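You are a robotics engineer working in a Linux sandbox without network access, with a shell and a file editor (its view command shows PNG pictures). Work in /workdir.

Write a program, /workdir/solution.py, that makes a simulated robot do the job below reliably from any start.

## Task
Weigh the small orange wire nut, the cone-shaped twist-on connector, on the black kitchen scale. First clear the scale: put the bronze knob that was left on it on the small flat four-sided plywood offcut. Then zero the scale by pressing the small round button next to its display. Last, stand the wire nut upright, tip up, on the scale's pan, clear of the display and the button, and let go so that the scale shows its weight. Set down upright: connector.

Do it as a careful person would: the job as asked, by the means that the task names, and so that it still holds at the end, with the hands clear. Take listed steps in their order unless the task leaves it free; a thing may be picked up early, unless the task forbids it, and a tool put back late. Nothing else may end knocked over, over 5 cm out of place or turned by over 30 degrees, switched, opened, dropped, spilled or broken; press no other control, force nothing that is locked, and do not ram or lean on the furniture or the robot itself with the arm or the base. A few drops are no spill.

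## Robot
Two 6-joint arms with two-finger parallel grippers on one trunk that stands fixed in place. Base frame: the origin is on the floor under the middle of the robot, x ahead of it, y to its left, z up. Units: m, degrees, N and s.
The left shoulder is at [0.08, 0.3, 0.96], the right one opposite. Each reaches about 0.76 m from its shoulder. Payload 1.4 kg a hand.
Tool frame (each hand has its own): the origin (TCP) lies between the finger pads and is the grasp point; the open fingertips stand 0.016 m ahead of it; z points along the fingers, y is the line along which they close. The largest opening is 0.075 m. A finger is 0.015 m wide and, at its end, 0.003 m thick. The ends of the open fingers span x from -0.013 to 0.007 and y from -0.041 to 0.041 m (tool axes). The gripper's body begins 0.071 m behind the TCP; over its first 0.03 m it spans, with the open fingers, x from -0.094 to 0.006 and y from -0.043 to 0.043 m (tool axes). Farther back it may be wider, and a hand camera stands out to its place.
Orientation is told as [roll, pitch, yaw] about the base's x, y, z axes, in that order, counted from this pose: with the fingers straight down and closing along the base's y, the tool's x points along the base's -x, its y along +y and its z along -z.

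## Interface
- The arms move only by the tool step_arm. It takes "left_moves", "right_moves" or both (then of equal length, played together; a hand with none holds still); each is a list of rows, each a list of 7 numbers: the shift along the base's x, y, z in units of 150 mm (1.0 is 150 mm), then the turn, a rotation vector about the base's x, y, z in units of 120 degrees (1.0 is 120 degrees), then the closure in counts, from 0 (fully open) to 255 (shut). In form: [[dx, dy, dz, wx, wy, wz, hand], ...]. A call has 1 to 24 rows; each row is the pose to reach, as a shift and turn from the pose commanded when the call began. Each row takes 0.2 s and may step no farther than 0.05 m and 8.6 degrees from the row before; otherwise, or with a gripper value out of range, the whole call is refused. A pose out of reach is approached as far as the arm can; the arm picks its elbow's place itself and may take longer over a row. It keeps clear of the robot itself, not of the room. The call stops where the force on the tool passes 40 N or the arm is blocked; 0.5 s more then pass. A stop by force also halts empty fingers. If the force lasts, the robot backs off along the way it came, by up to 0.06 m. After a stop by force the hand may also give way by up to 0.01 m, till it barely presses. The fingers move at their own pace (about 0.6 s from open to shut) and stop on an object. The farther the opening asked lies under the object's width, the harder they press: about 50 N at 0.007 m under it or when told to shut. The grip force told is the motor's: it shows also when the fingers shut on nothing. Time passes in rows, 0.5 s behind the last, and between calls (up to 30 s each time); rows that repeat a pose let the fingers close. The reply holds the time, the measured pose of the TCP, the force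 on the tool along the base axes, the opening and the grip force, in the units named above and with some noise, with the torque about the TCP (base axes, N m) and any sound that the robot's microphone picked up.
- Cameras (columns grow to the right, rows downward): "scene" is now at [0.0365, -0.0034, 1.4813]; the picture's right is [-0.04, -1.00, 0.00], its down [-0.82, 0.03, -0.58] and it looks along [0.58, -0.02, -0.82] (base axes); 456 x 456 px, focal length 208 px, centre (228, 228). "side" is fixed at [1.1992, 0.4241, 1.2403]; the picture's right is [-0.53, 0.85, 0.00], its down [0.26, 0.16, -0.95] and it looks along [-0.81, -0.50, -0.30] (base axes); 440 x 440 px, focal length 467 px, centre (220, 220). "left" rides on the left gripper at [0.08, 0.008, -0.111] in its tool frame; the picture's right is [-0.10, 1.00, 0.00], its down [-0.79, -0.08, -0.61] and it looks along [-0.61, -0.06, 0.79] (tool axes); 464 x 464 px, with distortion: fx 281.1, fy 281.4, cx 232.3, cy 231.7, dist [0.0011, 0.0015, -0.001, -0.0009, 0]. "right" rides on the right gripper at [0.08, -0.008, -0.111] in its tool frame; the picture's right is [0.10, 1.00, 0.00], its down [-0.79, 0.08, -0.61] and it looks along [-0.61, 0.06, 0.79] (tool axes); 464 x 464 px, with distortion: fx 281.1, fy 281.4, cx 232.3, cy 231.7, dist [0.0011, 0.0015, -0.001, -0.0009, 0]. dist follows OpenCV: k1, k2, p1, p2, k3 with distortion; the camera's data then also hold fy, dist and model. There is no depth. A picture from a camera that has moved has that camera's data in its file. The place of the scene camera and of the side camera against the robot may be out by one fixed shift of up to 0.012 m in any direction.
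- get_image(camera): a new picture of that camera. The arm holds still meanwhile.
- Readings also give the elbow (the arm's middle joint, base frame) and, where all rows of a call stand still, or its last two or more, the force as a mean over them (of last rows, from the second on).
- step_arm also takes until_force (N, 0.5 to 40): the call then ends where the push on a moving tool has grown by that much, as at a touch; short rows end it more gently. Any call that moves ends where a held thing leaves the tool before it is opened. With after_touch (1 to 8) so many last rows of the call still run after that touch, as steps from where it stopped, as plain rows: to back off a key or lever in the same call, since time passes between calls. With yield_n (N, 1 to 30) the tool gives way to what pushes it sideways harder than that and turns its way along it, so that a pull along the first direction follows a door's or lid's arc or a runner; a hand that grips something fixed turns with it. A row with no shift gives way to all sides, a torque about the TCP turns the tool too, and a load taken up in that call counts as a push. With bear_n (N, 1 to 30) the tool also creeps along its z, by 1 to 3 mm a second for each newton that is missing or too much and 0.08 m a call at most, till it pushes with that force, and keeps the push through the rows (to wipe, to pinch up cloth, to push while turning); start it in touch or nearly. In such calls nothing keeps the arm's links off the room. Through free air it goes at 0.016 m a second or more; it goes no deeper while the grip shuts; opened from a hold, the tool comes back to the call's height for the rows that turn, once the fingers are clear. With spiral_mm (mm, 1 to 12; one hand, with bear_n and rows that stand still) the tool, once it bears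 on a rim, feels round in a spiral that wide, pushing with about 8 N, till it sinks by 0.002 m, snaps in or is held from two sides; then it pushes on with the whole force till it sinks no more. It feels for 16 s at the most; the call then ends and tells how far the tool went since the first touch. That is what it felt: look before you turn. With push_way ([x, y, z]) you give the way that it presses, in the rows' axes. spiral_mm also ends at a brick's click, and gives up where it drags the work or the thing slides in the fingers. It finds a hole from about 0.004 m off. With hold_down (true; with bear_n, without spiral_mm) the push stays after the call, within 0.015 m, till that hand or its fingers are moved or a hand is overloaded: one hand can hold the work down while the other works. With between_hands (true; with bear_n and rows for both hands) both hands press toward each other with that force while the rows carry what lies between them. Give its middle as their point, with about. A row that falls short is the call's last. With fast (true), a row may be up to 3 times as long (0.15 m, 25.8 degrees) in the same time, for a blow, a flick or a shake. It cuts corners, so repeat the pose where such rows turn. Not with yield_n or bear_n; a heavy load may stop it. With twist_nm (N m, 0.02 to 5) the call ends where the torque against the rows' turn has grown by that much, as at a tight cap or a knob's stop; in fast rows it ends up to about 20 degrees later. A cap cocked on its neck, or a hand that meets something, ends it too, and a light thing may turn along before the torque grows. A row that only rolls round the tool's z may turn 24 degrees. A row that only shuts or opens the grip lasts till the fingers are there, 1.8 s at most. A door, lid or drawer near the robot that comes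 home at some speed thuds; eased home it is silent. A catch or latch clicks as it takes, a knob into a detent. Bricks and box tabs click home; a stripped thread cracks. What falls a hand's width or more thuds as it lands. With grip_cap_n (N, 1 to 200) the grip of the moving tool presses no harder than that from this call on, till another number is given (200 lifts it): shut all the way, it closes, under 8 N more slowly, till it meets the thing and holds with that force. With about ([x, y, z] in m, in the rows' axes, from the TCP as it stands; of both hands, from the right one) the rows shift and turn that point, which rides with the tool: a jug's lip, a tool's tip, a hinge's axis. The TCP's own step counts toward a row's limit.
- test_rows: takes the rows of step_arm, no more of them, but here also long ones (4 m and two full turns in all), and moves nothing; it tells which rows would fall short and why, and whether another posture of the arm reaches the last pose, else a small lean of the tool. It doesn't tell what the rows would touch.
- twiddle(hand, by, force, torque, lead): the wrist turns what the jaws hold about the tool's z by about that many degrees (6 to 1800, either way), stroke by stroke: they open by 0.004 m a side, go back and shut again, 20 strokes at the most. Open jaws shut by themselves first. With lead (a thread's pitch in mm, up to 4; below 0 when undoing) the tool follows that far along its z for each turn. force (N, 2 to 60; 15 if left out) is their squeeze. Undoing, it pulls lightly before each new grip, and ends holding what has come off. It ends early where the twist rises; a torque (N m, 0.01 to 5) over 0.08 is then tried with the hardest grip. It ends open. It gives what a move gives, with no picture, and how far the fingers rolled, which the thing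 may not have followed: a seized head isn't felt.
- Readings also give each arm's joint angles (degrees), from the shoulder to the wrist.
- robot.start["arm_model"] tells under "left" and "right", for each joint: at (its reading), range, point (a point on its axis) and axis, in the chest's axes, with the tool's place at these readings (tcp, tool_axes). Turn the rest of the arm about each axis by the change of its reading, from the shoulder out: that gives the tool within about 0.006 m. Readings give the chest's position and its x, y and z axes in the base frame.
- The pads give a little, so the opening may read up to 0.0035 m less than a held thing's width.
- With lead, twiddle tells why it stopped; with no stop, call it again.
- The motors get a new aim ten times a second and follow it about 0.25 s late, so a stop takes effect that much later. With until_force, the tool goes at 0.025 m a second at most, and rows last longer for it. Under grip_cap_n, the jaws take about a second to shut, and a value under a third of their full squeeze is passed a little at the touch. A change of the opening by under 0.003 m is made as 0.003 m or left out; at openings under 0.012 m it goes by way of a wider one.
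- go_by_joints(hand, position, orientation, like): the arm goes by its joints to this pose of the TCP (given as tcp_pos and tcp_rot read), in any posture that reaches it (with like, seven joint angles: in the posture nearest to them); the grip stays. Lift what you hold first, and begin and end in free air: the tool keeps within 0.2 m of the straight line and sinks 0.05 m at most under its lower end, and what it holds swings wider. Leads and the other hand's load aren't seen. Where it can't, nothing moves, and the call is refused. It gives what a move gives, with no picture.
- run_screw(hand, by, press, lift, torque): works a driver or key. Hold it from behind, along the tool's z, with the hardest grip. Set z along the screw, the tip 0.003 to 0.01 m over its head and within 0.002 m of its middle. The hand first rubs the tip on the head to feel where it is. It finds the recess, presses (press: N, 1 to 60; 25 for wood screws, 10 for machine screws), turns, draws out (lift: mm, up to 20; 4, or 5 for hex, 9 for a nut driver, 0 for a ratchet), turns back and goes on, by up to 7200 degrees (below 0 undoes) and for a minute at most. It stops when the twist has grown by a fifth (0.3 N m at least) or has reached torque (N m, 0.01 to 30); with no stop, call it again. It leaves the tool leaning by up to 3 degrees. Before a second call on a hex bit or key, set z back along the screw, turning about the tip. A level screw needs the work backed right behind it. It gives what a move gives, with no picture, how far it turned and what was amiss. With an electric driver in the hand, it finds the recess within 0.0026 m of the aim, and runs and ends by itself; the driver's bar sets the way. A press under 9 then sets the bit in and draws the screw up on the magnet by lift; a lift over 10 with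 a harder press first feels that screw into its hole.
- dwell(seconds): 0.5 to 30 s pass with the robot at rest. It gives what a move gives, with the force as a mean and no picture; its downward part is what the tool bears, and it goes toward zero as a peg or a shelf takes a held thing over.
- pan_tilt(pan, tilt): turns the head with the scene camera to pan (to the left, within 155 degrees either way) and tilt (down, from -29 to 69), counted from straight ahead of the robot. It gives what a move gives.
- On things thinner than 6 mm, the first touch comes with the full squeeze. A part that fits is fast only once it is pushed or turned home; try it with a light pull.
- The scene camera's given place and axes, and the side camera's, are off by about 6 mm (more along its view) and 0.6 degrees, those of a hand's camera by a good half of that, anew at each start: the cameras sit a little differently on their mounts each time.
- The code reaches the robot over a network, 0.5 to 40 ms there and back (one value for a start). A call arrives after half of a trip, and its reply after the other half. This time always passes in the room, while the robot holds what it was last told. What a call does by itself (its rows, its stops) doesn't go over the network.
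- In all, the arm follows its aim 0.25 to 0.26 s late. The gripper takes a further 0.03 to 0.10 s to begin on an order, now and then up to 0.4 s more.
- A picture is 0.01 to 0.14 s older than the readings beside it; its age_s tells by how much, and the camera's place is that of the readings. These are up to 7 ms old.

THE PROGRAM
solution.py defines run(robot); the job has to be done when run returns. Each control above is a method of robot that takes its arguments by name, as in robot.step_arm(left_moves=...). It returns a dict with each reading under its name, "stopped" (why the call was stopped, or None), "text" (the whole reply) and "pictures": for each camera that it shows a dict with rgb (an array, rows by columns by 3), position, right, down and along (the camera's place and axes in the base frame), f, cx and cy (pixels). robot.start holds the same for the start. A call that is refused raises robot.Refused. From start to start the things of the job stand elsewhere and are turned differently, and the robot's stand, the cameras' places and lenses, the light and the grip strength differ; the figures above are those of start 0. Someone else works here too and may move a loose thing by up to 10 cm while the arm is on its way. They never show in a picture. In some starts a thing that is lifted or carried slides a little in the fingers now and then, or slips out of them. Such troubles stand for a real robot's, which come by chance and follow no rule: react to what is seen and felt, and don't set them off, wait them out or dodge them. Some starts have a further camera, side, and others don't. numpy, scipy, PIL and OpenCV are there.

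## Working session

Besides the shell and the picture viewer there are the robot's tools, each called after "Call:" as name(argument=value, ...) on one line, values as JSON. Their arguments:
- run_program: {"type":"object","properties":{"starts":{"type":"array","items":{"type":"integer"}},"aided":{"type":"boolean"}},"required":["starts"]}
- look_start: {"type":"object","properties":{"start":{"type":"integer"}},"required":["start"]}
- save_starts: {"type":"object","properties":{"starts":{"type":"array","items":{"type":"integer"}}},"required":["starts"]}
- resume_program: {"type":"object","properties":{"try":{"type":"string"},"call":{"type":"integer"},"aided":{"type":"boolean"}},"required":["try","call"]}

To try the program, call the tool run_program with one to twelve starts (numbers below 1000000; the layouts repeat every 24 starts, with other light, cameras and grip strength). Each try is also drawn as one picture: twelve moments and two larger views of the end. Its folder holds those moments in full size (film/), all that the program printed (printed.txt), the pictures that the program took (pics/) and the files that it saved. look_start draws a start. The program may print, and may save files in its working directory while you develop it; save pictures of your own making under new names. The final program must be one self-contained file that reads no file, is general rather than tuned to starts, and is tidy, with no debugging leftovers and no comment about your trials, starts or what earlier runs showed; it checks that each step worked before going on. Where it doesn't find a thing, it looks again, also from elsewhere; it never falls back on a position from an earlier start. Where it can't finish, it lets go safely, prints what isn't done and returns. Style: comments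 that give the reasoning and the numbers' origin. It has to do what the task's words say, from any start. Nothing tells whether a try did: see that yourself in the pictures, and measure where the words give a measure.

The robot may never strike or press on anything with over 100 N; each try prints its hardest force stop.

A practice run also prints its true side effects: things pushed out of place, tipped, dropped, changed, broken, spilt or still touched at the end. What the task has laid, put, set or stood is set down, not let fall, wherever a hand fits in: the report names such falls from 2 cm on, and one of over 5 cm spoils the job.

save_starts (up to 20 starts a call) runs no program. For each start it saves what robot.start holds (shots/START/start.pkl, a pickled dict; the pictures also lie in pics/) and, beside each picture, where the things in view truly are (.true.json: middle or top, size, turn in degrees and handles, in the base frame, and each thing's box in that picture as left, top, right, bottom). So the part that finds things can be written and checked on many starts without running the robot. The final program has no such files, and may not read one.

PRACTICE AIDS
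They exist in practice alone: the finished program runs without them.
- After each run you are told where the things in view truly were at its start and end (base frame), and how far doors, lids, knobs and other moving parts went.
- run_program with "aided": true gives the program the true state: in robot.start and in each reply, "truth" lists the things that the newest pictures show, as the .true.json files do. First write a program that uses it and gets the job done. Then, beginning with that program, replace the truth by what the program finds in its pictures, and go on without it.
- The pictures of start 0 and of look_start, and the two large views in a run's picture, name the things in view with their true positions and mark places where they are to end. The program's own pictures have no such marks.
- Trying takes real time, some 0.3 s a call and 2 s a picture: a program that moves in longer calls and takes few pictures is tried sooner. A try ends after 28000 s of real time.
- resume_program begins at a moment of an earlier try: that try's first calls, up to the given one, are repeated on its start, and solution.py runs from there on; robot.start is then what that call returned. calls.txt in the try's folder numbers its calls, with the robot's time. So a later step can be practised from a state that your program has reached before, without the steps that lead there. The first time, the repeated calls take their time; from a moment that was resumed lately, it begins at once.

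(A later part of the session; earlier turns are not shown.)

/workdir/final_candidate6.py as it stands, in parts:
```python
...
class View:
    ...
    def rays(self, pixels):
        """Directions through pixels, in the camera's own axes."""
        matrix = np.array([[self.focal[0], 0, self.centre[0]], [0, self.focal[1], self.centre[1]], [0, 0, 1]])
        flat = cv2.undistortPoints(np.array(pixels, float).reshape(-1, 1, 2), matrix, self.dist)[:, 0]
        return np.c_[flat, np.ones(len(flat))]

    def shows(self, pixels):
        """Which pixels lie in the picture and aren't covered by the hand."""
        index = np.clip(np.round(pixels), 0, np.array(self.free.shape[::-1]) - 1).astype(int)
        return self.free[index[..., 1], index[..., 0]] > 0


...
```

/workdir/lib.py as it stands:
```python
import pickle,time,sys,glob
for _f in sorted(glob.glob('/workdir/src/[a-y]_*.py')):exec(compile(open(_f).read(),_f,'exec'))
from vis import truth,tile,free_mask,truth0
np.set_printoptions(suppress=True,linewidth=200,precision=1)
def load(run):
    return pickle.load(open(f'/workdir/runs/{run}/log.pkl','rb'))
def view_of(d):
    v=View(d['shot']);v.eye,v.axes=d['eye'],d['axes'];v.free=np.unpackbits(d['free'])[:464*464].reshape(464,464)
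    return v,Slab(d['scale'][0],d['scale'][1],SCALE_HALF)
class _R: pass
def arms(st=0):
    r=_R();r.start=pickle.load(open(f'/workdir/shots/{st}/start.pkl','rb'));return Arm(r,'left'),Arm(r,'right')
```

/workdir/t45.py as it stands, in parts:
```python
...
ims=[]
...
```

```bash
cd /workdir && cat t45.py; grep -n "\.rays\|def rays" solution.py; python3 - <<'EOF'
import ast,re
s=open('/workdir/solution.py').read(); t=ast.parse(s)
names=[n.name for n in ast.walk(t) if isinstance(n,(ast.FunctionDef,ast.ClassDef))]+[x.id for n in t.body if isinstance(n,ast.Assign) for tg in n.targets for x in ast.walk(tg) if isinstance(x,ast.Name)]
print('used once:',[n for n in set(names) if len(re.findall(r'\b'+n+r'\b',s))<2])
EOF
ls runs/039_start1072 runs/039_start1072/pics | head -80; cat runs/039_start1072/calls.txt | cut -c1-110 | head -50
```

```text
from lib import *
import json
# the display in each hand picture that shows it, for the given tries
def crops(run):
    out=[]
    for f in sorted(glob.glob(f'runs/{run}/pics/*_[lr]*.png')):
        n=f.split('/')[-1][:-4]
        if n.startswith('000'):continue
        im=cv2.imread(f)[...,::-1].astype(np.float32);g=cv2.GaussianBlur(im,(0,0),1)
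        lum=g.mean(2);grn=g[...,1]-(g[...,0]+g[...,2])/2
        m=((g[...,1]>g[...,0]*.99)&(g[...,1]>g[...,2]*1.02)&(lum>90)).astype(np.uint8)
        m=cv2.morphologyEx(m,cv2.MORPH_CLOSE,np.ones((7,7),np.uint8));m=cv2.morphologyEx(m,cv2.MORPH_OPEN,np.ones((7,7),np.uint8))
        k,lab,st,c=cv2.connectedComponentsWithStats(m);best=None
        for i in range(1,k):
            if not 900<st[i,4]<15000:continue
            ring=cv2.dilate((lab==i).astype(np.uint8),np.ones((13,13),np.uint8))-cv2.dilate((lab==i).astype(np.uint8),np.ones((5,5),np.uint8))
            d=np.median(lum[ring>0])/np.median(lum[lab==i])
            if d<.6 and(best is None or st[i,4]>st[best,4]):best=i
        if best is None:continue
        s=130/max(st[best,2],st[best,3]*1.6);M=np.array([[-s,0,80+s*c[best,0]],[0,-s,50+s*c[best,1]]])
        o=cv2.warpAffine(im.astype(np.uint8),M,(160,100),flags=cv2.INTER_CUBIC);cv2.putText(o,run.split('start')[1]+' '+n[:5],(2,12),0,.45,(255,255,0));out.append(o)
    return out
ims=[]
for r in sys.argv[1:]:
    c=crops(r);ims+=c+[np.zeros((100,160,3),np.uint8)]*(-len(c)%8)
tile(ims,'v/m.png',8)
124:    def rays(self, pixels):
used once: ['__add__', 'run', 'rays', '__getitem__']
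runs/039_start1072:
calls.txt
film
film.png
pics
printed.txt
solution.py

runs/039_start1072/pics:
000_left.json
000_left.png
000_right.json
000_right.png
000_scene.json
000_scene.png
000_side.json
000_side.png
007_scene.json
007_scene.png
010_right.json
010_right.png
012_right.json
012_right.png
015_right.json
015_right.png
018_right.json
018_right.png
024_scene.json
024_scene.png
027_right.json
027_right.png
029_right.json
029_right.png
032_right.json
032_right.png
035_right.json
035_right.png
038_right.json
038_right.png
040_right.json
040_right.png
045_right.json
045_right.png
047_right.json
047_right.png
057_right.json
057_right.png
060_right.json
060_right.png
063_right.json
063_right.png
067_right.json
067_right.png
079_left.json
079_left.png
081_left.json
081_left.png
085_left.json
085_left.png
087_left.json
087_left.png
091_left.json
091_left.png
096_left.json
096_left.png
100_left.json
100_left.png
104_left.json
104_left.png
107_left.json
107_left.png
115_left.json
115_left.png
1 1.6 s go_by_joints
2 4.4 s step_arm
3 5.3 s go_by_joints
4 8.0 s step_arm
5 9.2 s pan_tilt
6 9.2 s get_image
7 17.7 s step_arm
8 17.7 s get_image
9 20.2 s step_arm
10 20.2 s get_image
11 23.2 s step_arm
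12 23.2 s get_image
13 25.6 s step_arm
14 27.7 s step_arm
15 27.7 s get_image
16 29.8 s step_arm
17 34.0 s step_arm
18 35.1 s pan_tilt
19 35.1 s get_image
20 42.2 s step_arm
21 42.3 s get_image
22 44.6 s step_arm
23 44.6 s get_image
24 47.9 s step_arm
25 47.9 s get_image
26 50.2 s step_arm
27 52.8 s step_arm
28 52.8 s get_image
29 54.6 s step_arm
30 54.6 s get_image
31 56.1 s step_arm
32 56.1 s get_image
33 58.0 s step_arm
34 59.4 s step_arm
35 60.5 s step_arm
36 60.5 s get_image
37 63.8 s step_arm
38 63.8 s get_image
39 65.2 s step_arm
40 66.4 s step_arm
41 67.9 s step_arm
42 69.0 s step_arm
43 70.4 s step_arm
44 72.3 s step_arm
45 74.8 s step_arm
46 74.9 s get_image
47 77.7 s step_arm
48 77.8 s get_image
49 79.6 s step_arm
50 81.4 s step_arm
```

```bash
cd /workdir && python3 t45.py $(cd runs; ls -d 039_*) && cp v/m.png v/disp.png && cat > t58.py <<'EOF'
import glob,cv2,numpy as np,sys
rows=[]
for r in sys.argv[1:]:
    fs=sorted(glob.glob(f'runs/{r}/pics/*.png')); fs=[f for f in fs if '/000_' not in f]
    sc=[i for i,f in enumerate(fs) if 'scene' in f]
    print(r,[fs[i][-13:] for i in sc])
    if len(sc)<2: continue
    k=sc[1]; ims=[]
    for f in [fs[sc[0]],fs[k-2],fs[k-1],fs[k]]:
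        im=cv2.imread(f)
        if 'scene' in f: im=im[90:270,130:310]
        im=cv2.resize(im,(400,400),interpolation=cv2.INTER_CUBIC); cv2.putText(im,r[-4:]+' '+f.split('/')[-1],(4,16),0,.55,(0,255,255)); ims.append(im)
    rows.append(np.hstack(ims))
cv2.imwrite('v/m.png',np.vstack(rows))
EOF
python3 t58.py 039_start1072 039_start1076 039_start1079 039_start1080 039_start1077
```

```text
039_start1072 ['007_scene.png', '024_scene.png']
039_start1076 ['007_scene.png', '025_scene.png']
039_start1079 ['007_scene.png', '080_scene.png']
039_start1080 ['007_scene.png', '025_scene.png']
039_start1077 ['007_scene.png']
```

View /workdir/v/disp.png

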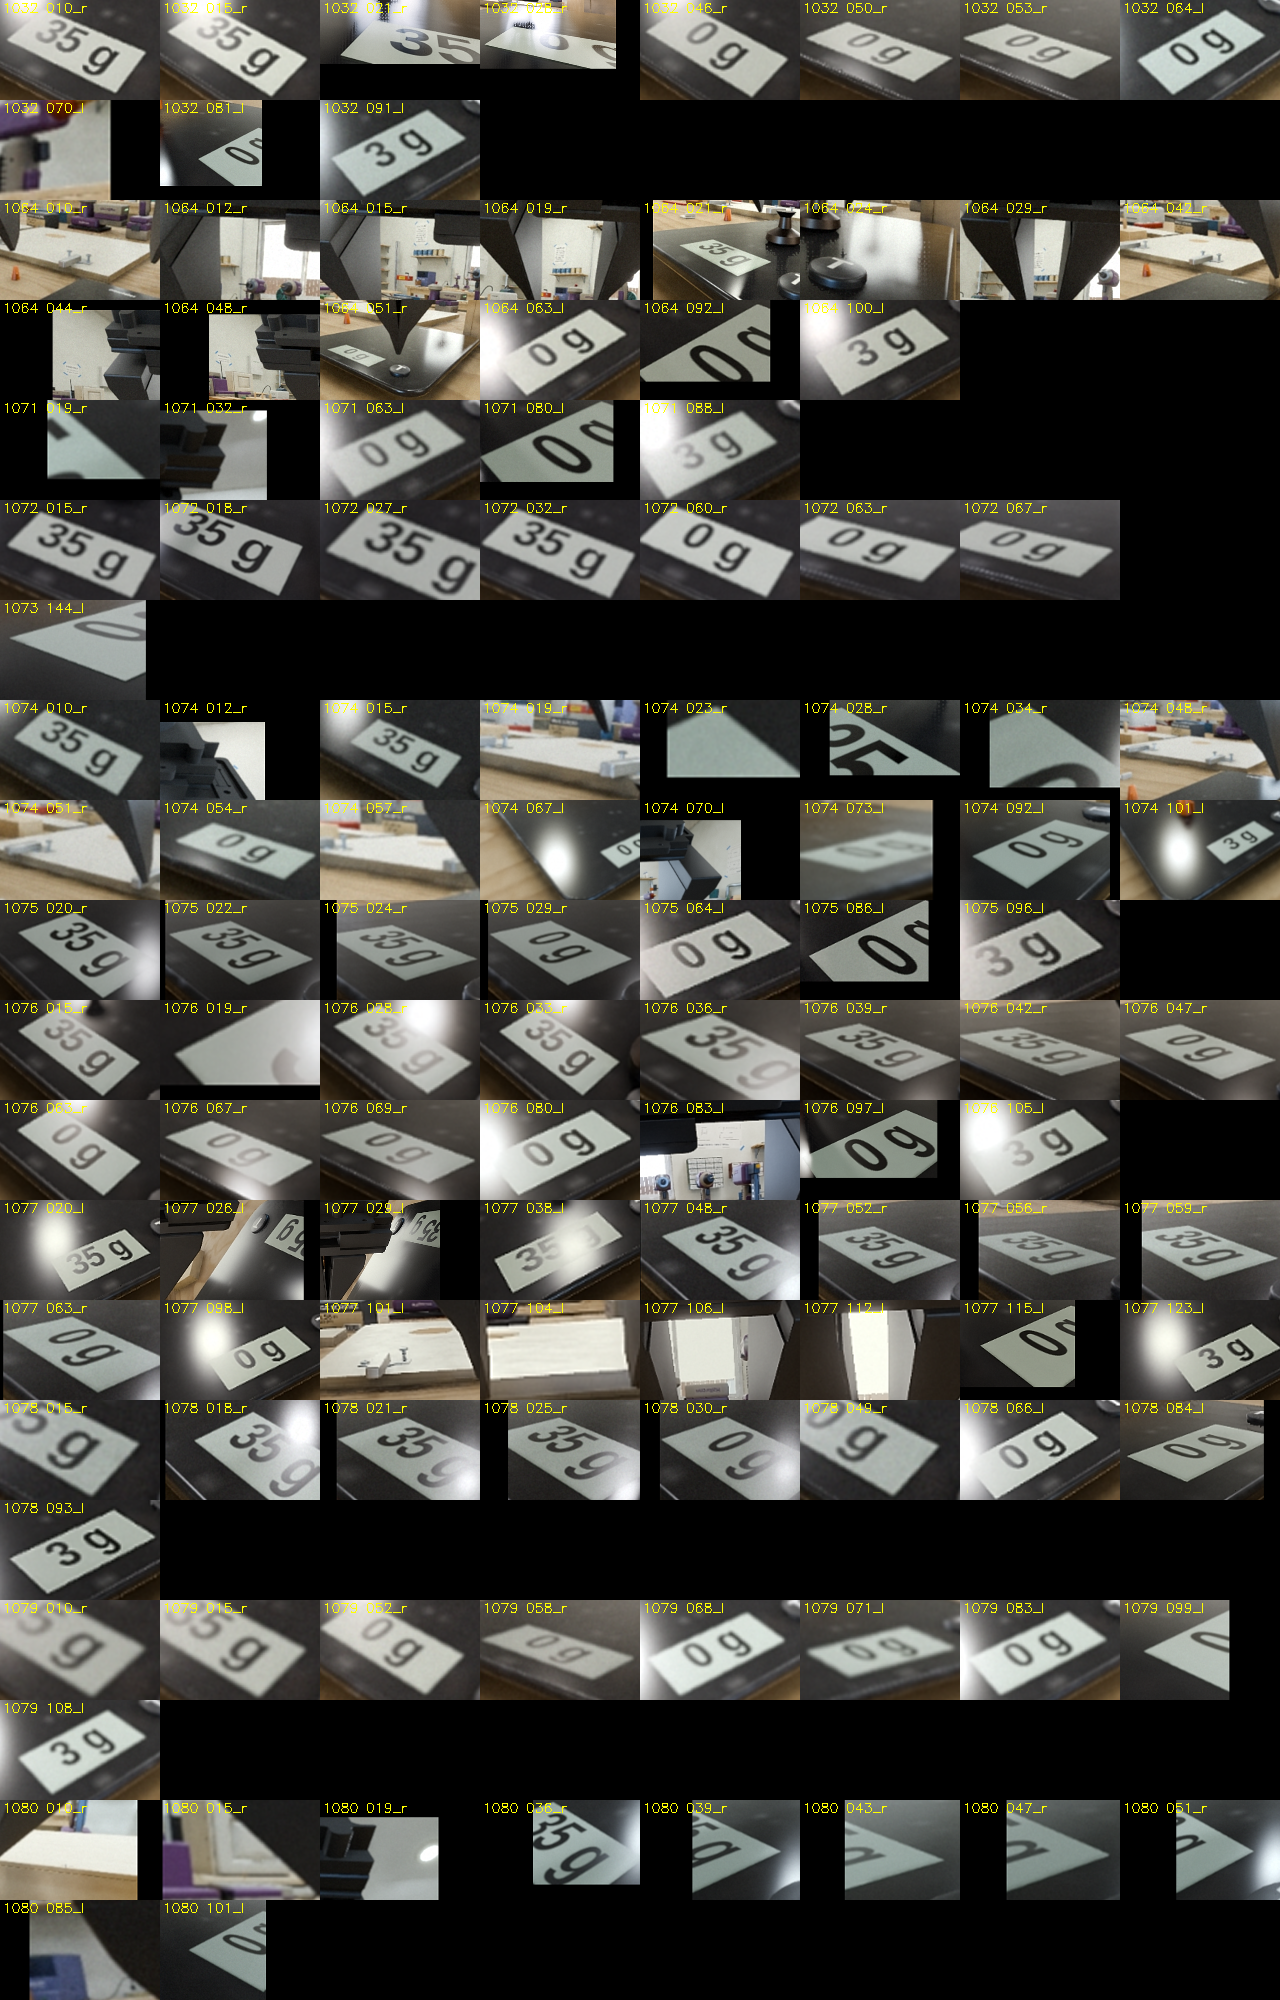

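View /workdir/v/m.png

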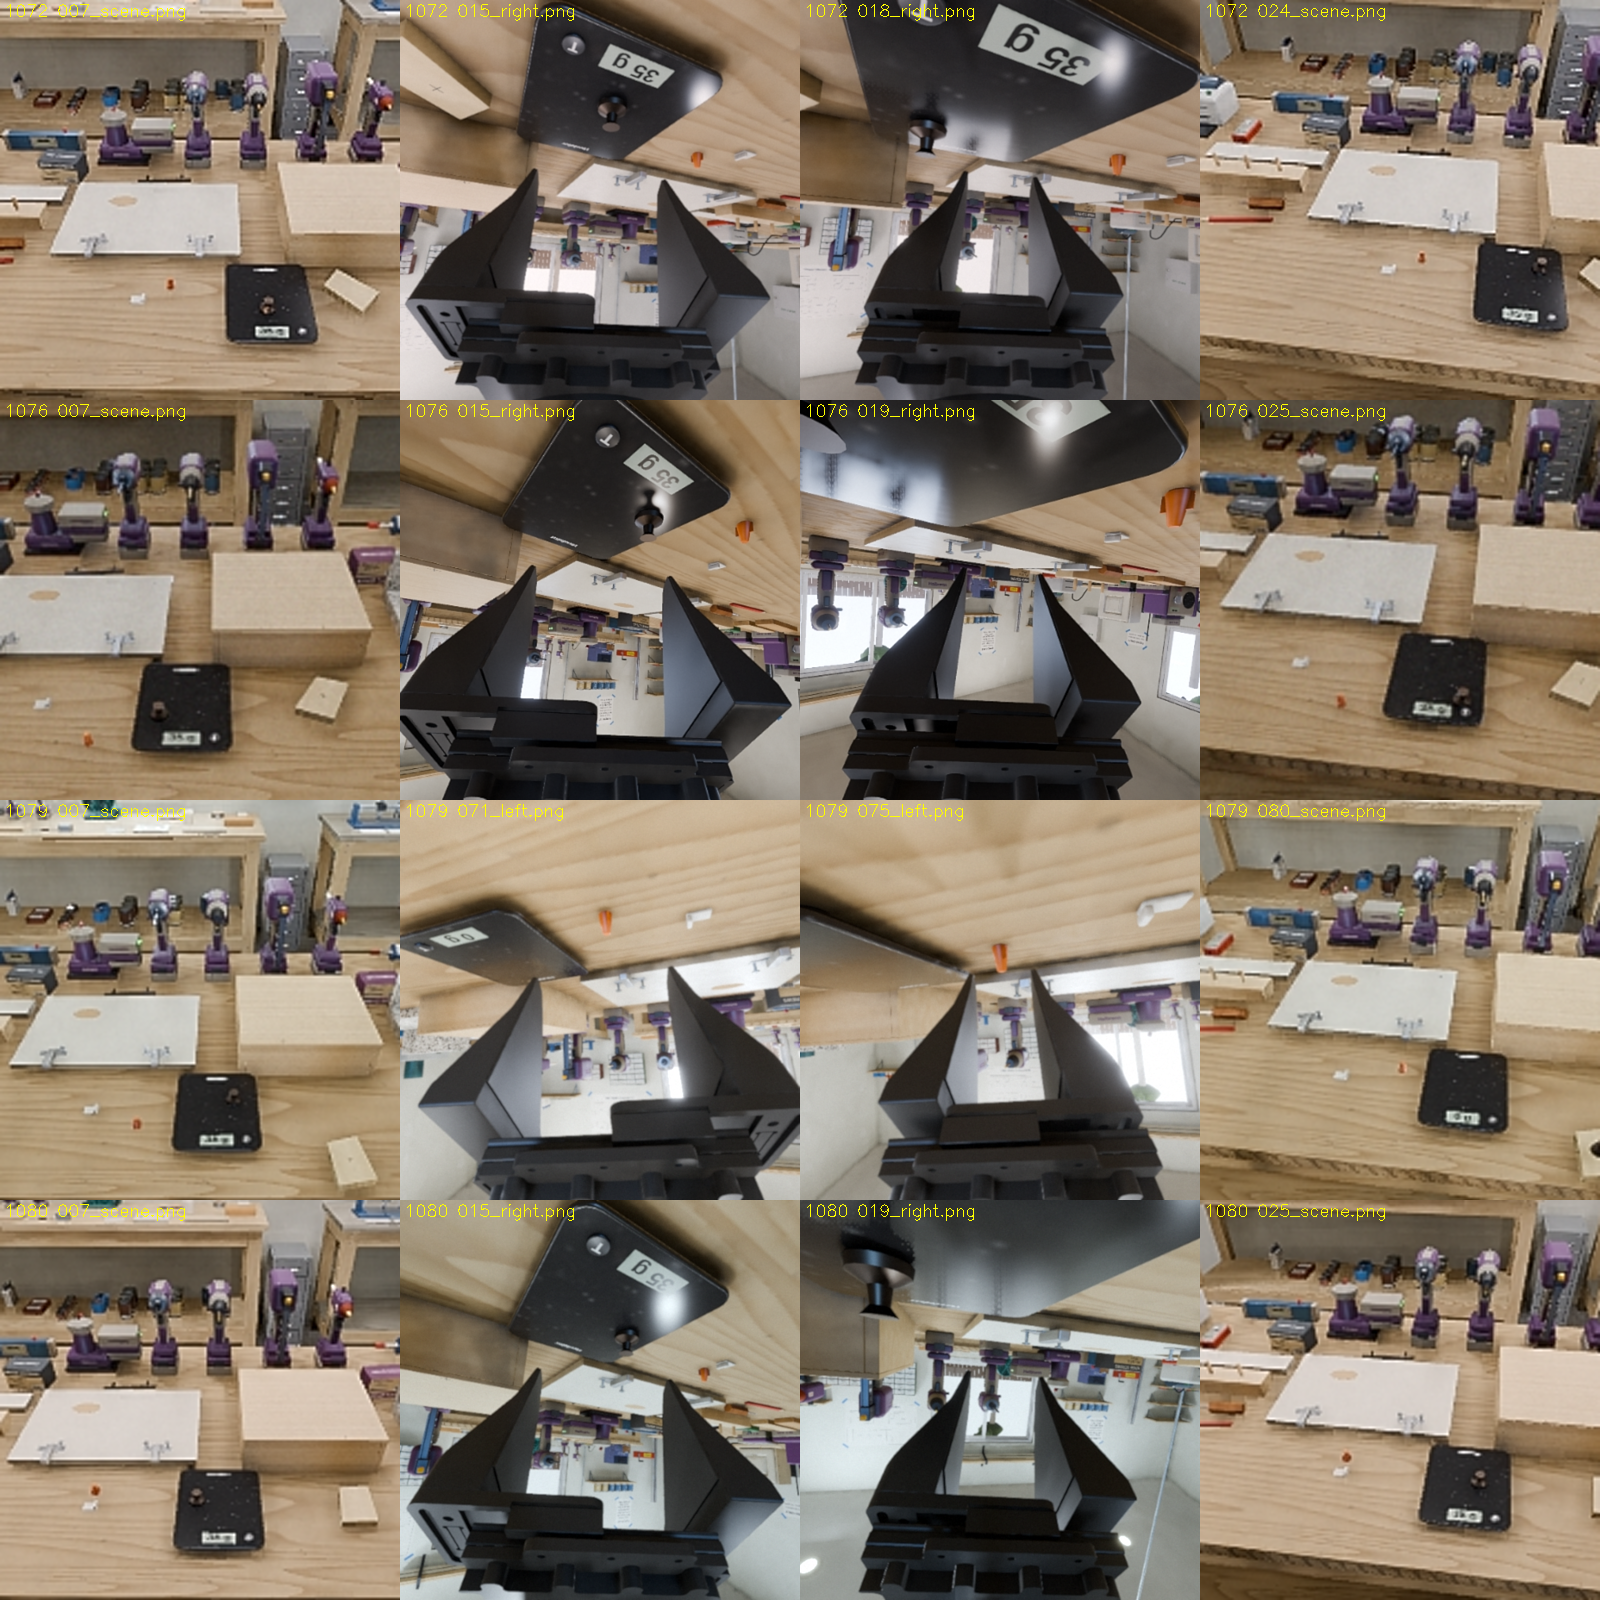

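```bash
cd /workdir && python3 - <<'EOF'
f='src/b_vision.py'; s=open(f).read()
if "    def rays(" in s:
    s=s[:s.index("    def rays(")]+s[s.index("    def shows("):]
    open(f,'w').write(s)
EOF
cat src/[a-y]_*.py > solution.py && cp solution.py final_candidate7.py && diff final_candidate6.py solution.py; md5sum solution.py; wc -l solution.py; python3 -c "import solution; print(solution.run)"; grep -n -i "open(\|truth\|start [0-9]\|trial\|debug\|imwrite\|\.dev" solution.py
```

```text
124,129d123
<     def rays(self, pixels):
<         """Directions through pixels, in the camera's own axes."""
<         matrix = np.array([[self.focal[0], 0, self.centre[0]], [0, self.focal[1], self.centre[1]], [0, 0, 1]])
<         flat = cv2.undistortPoints(np.array(pixels, float).reshape(-1, 1, 2), matrix, self.dist)[:, 0]
<         return np.c_[flat, np.ones(len(flat))]
< 
a3a31f73639189c0c8029f9d16409a0f  solution.py
1193 solution.py
<function run at 0x7f226bcad1c0>
```

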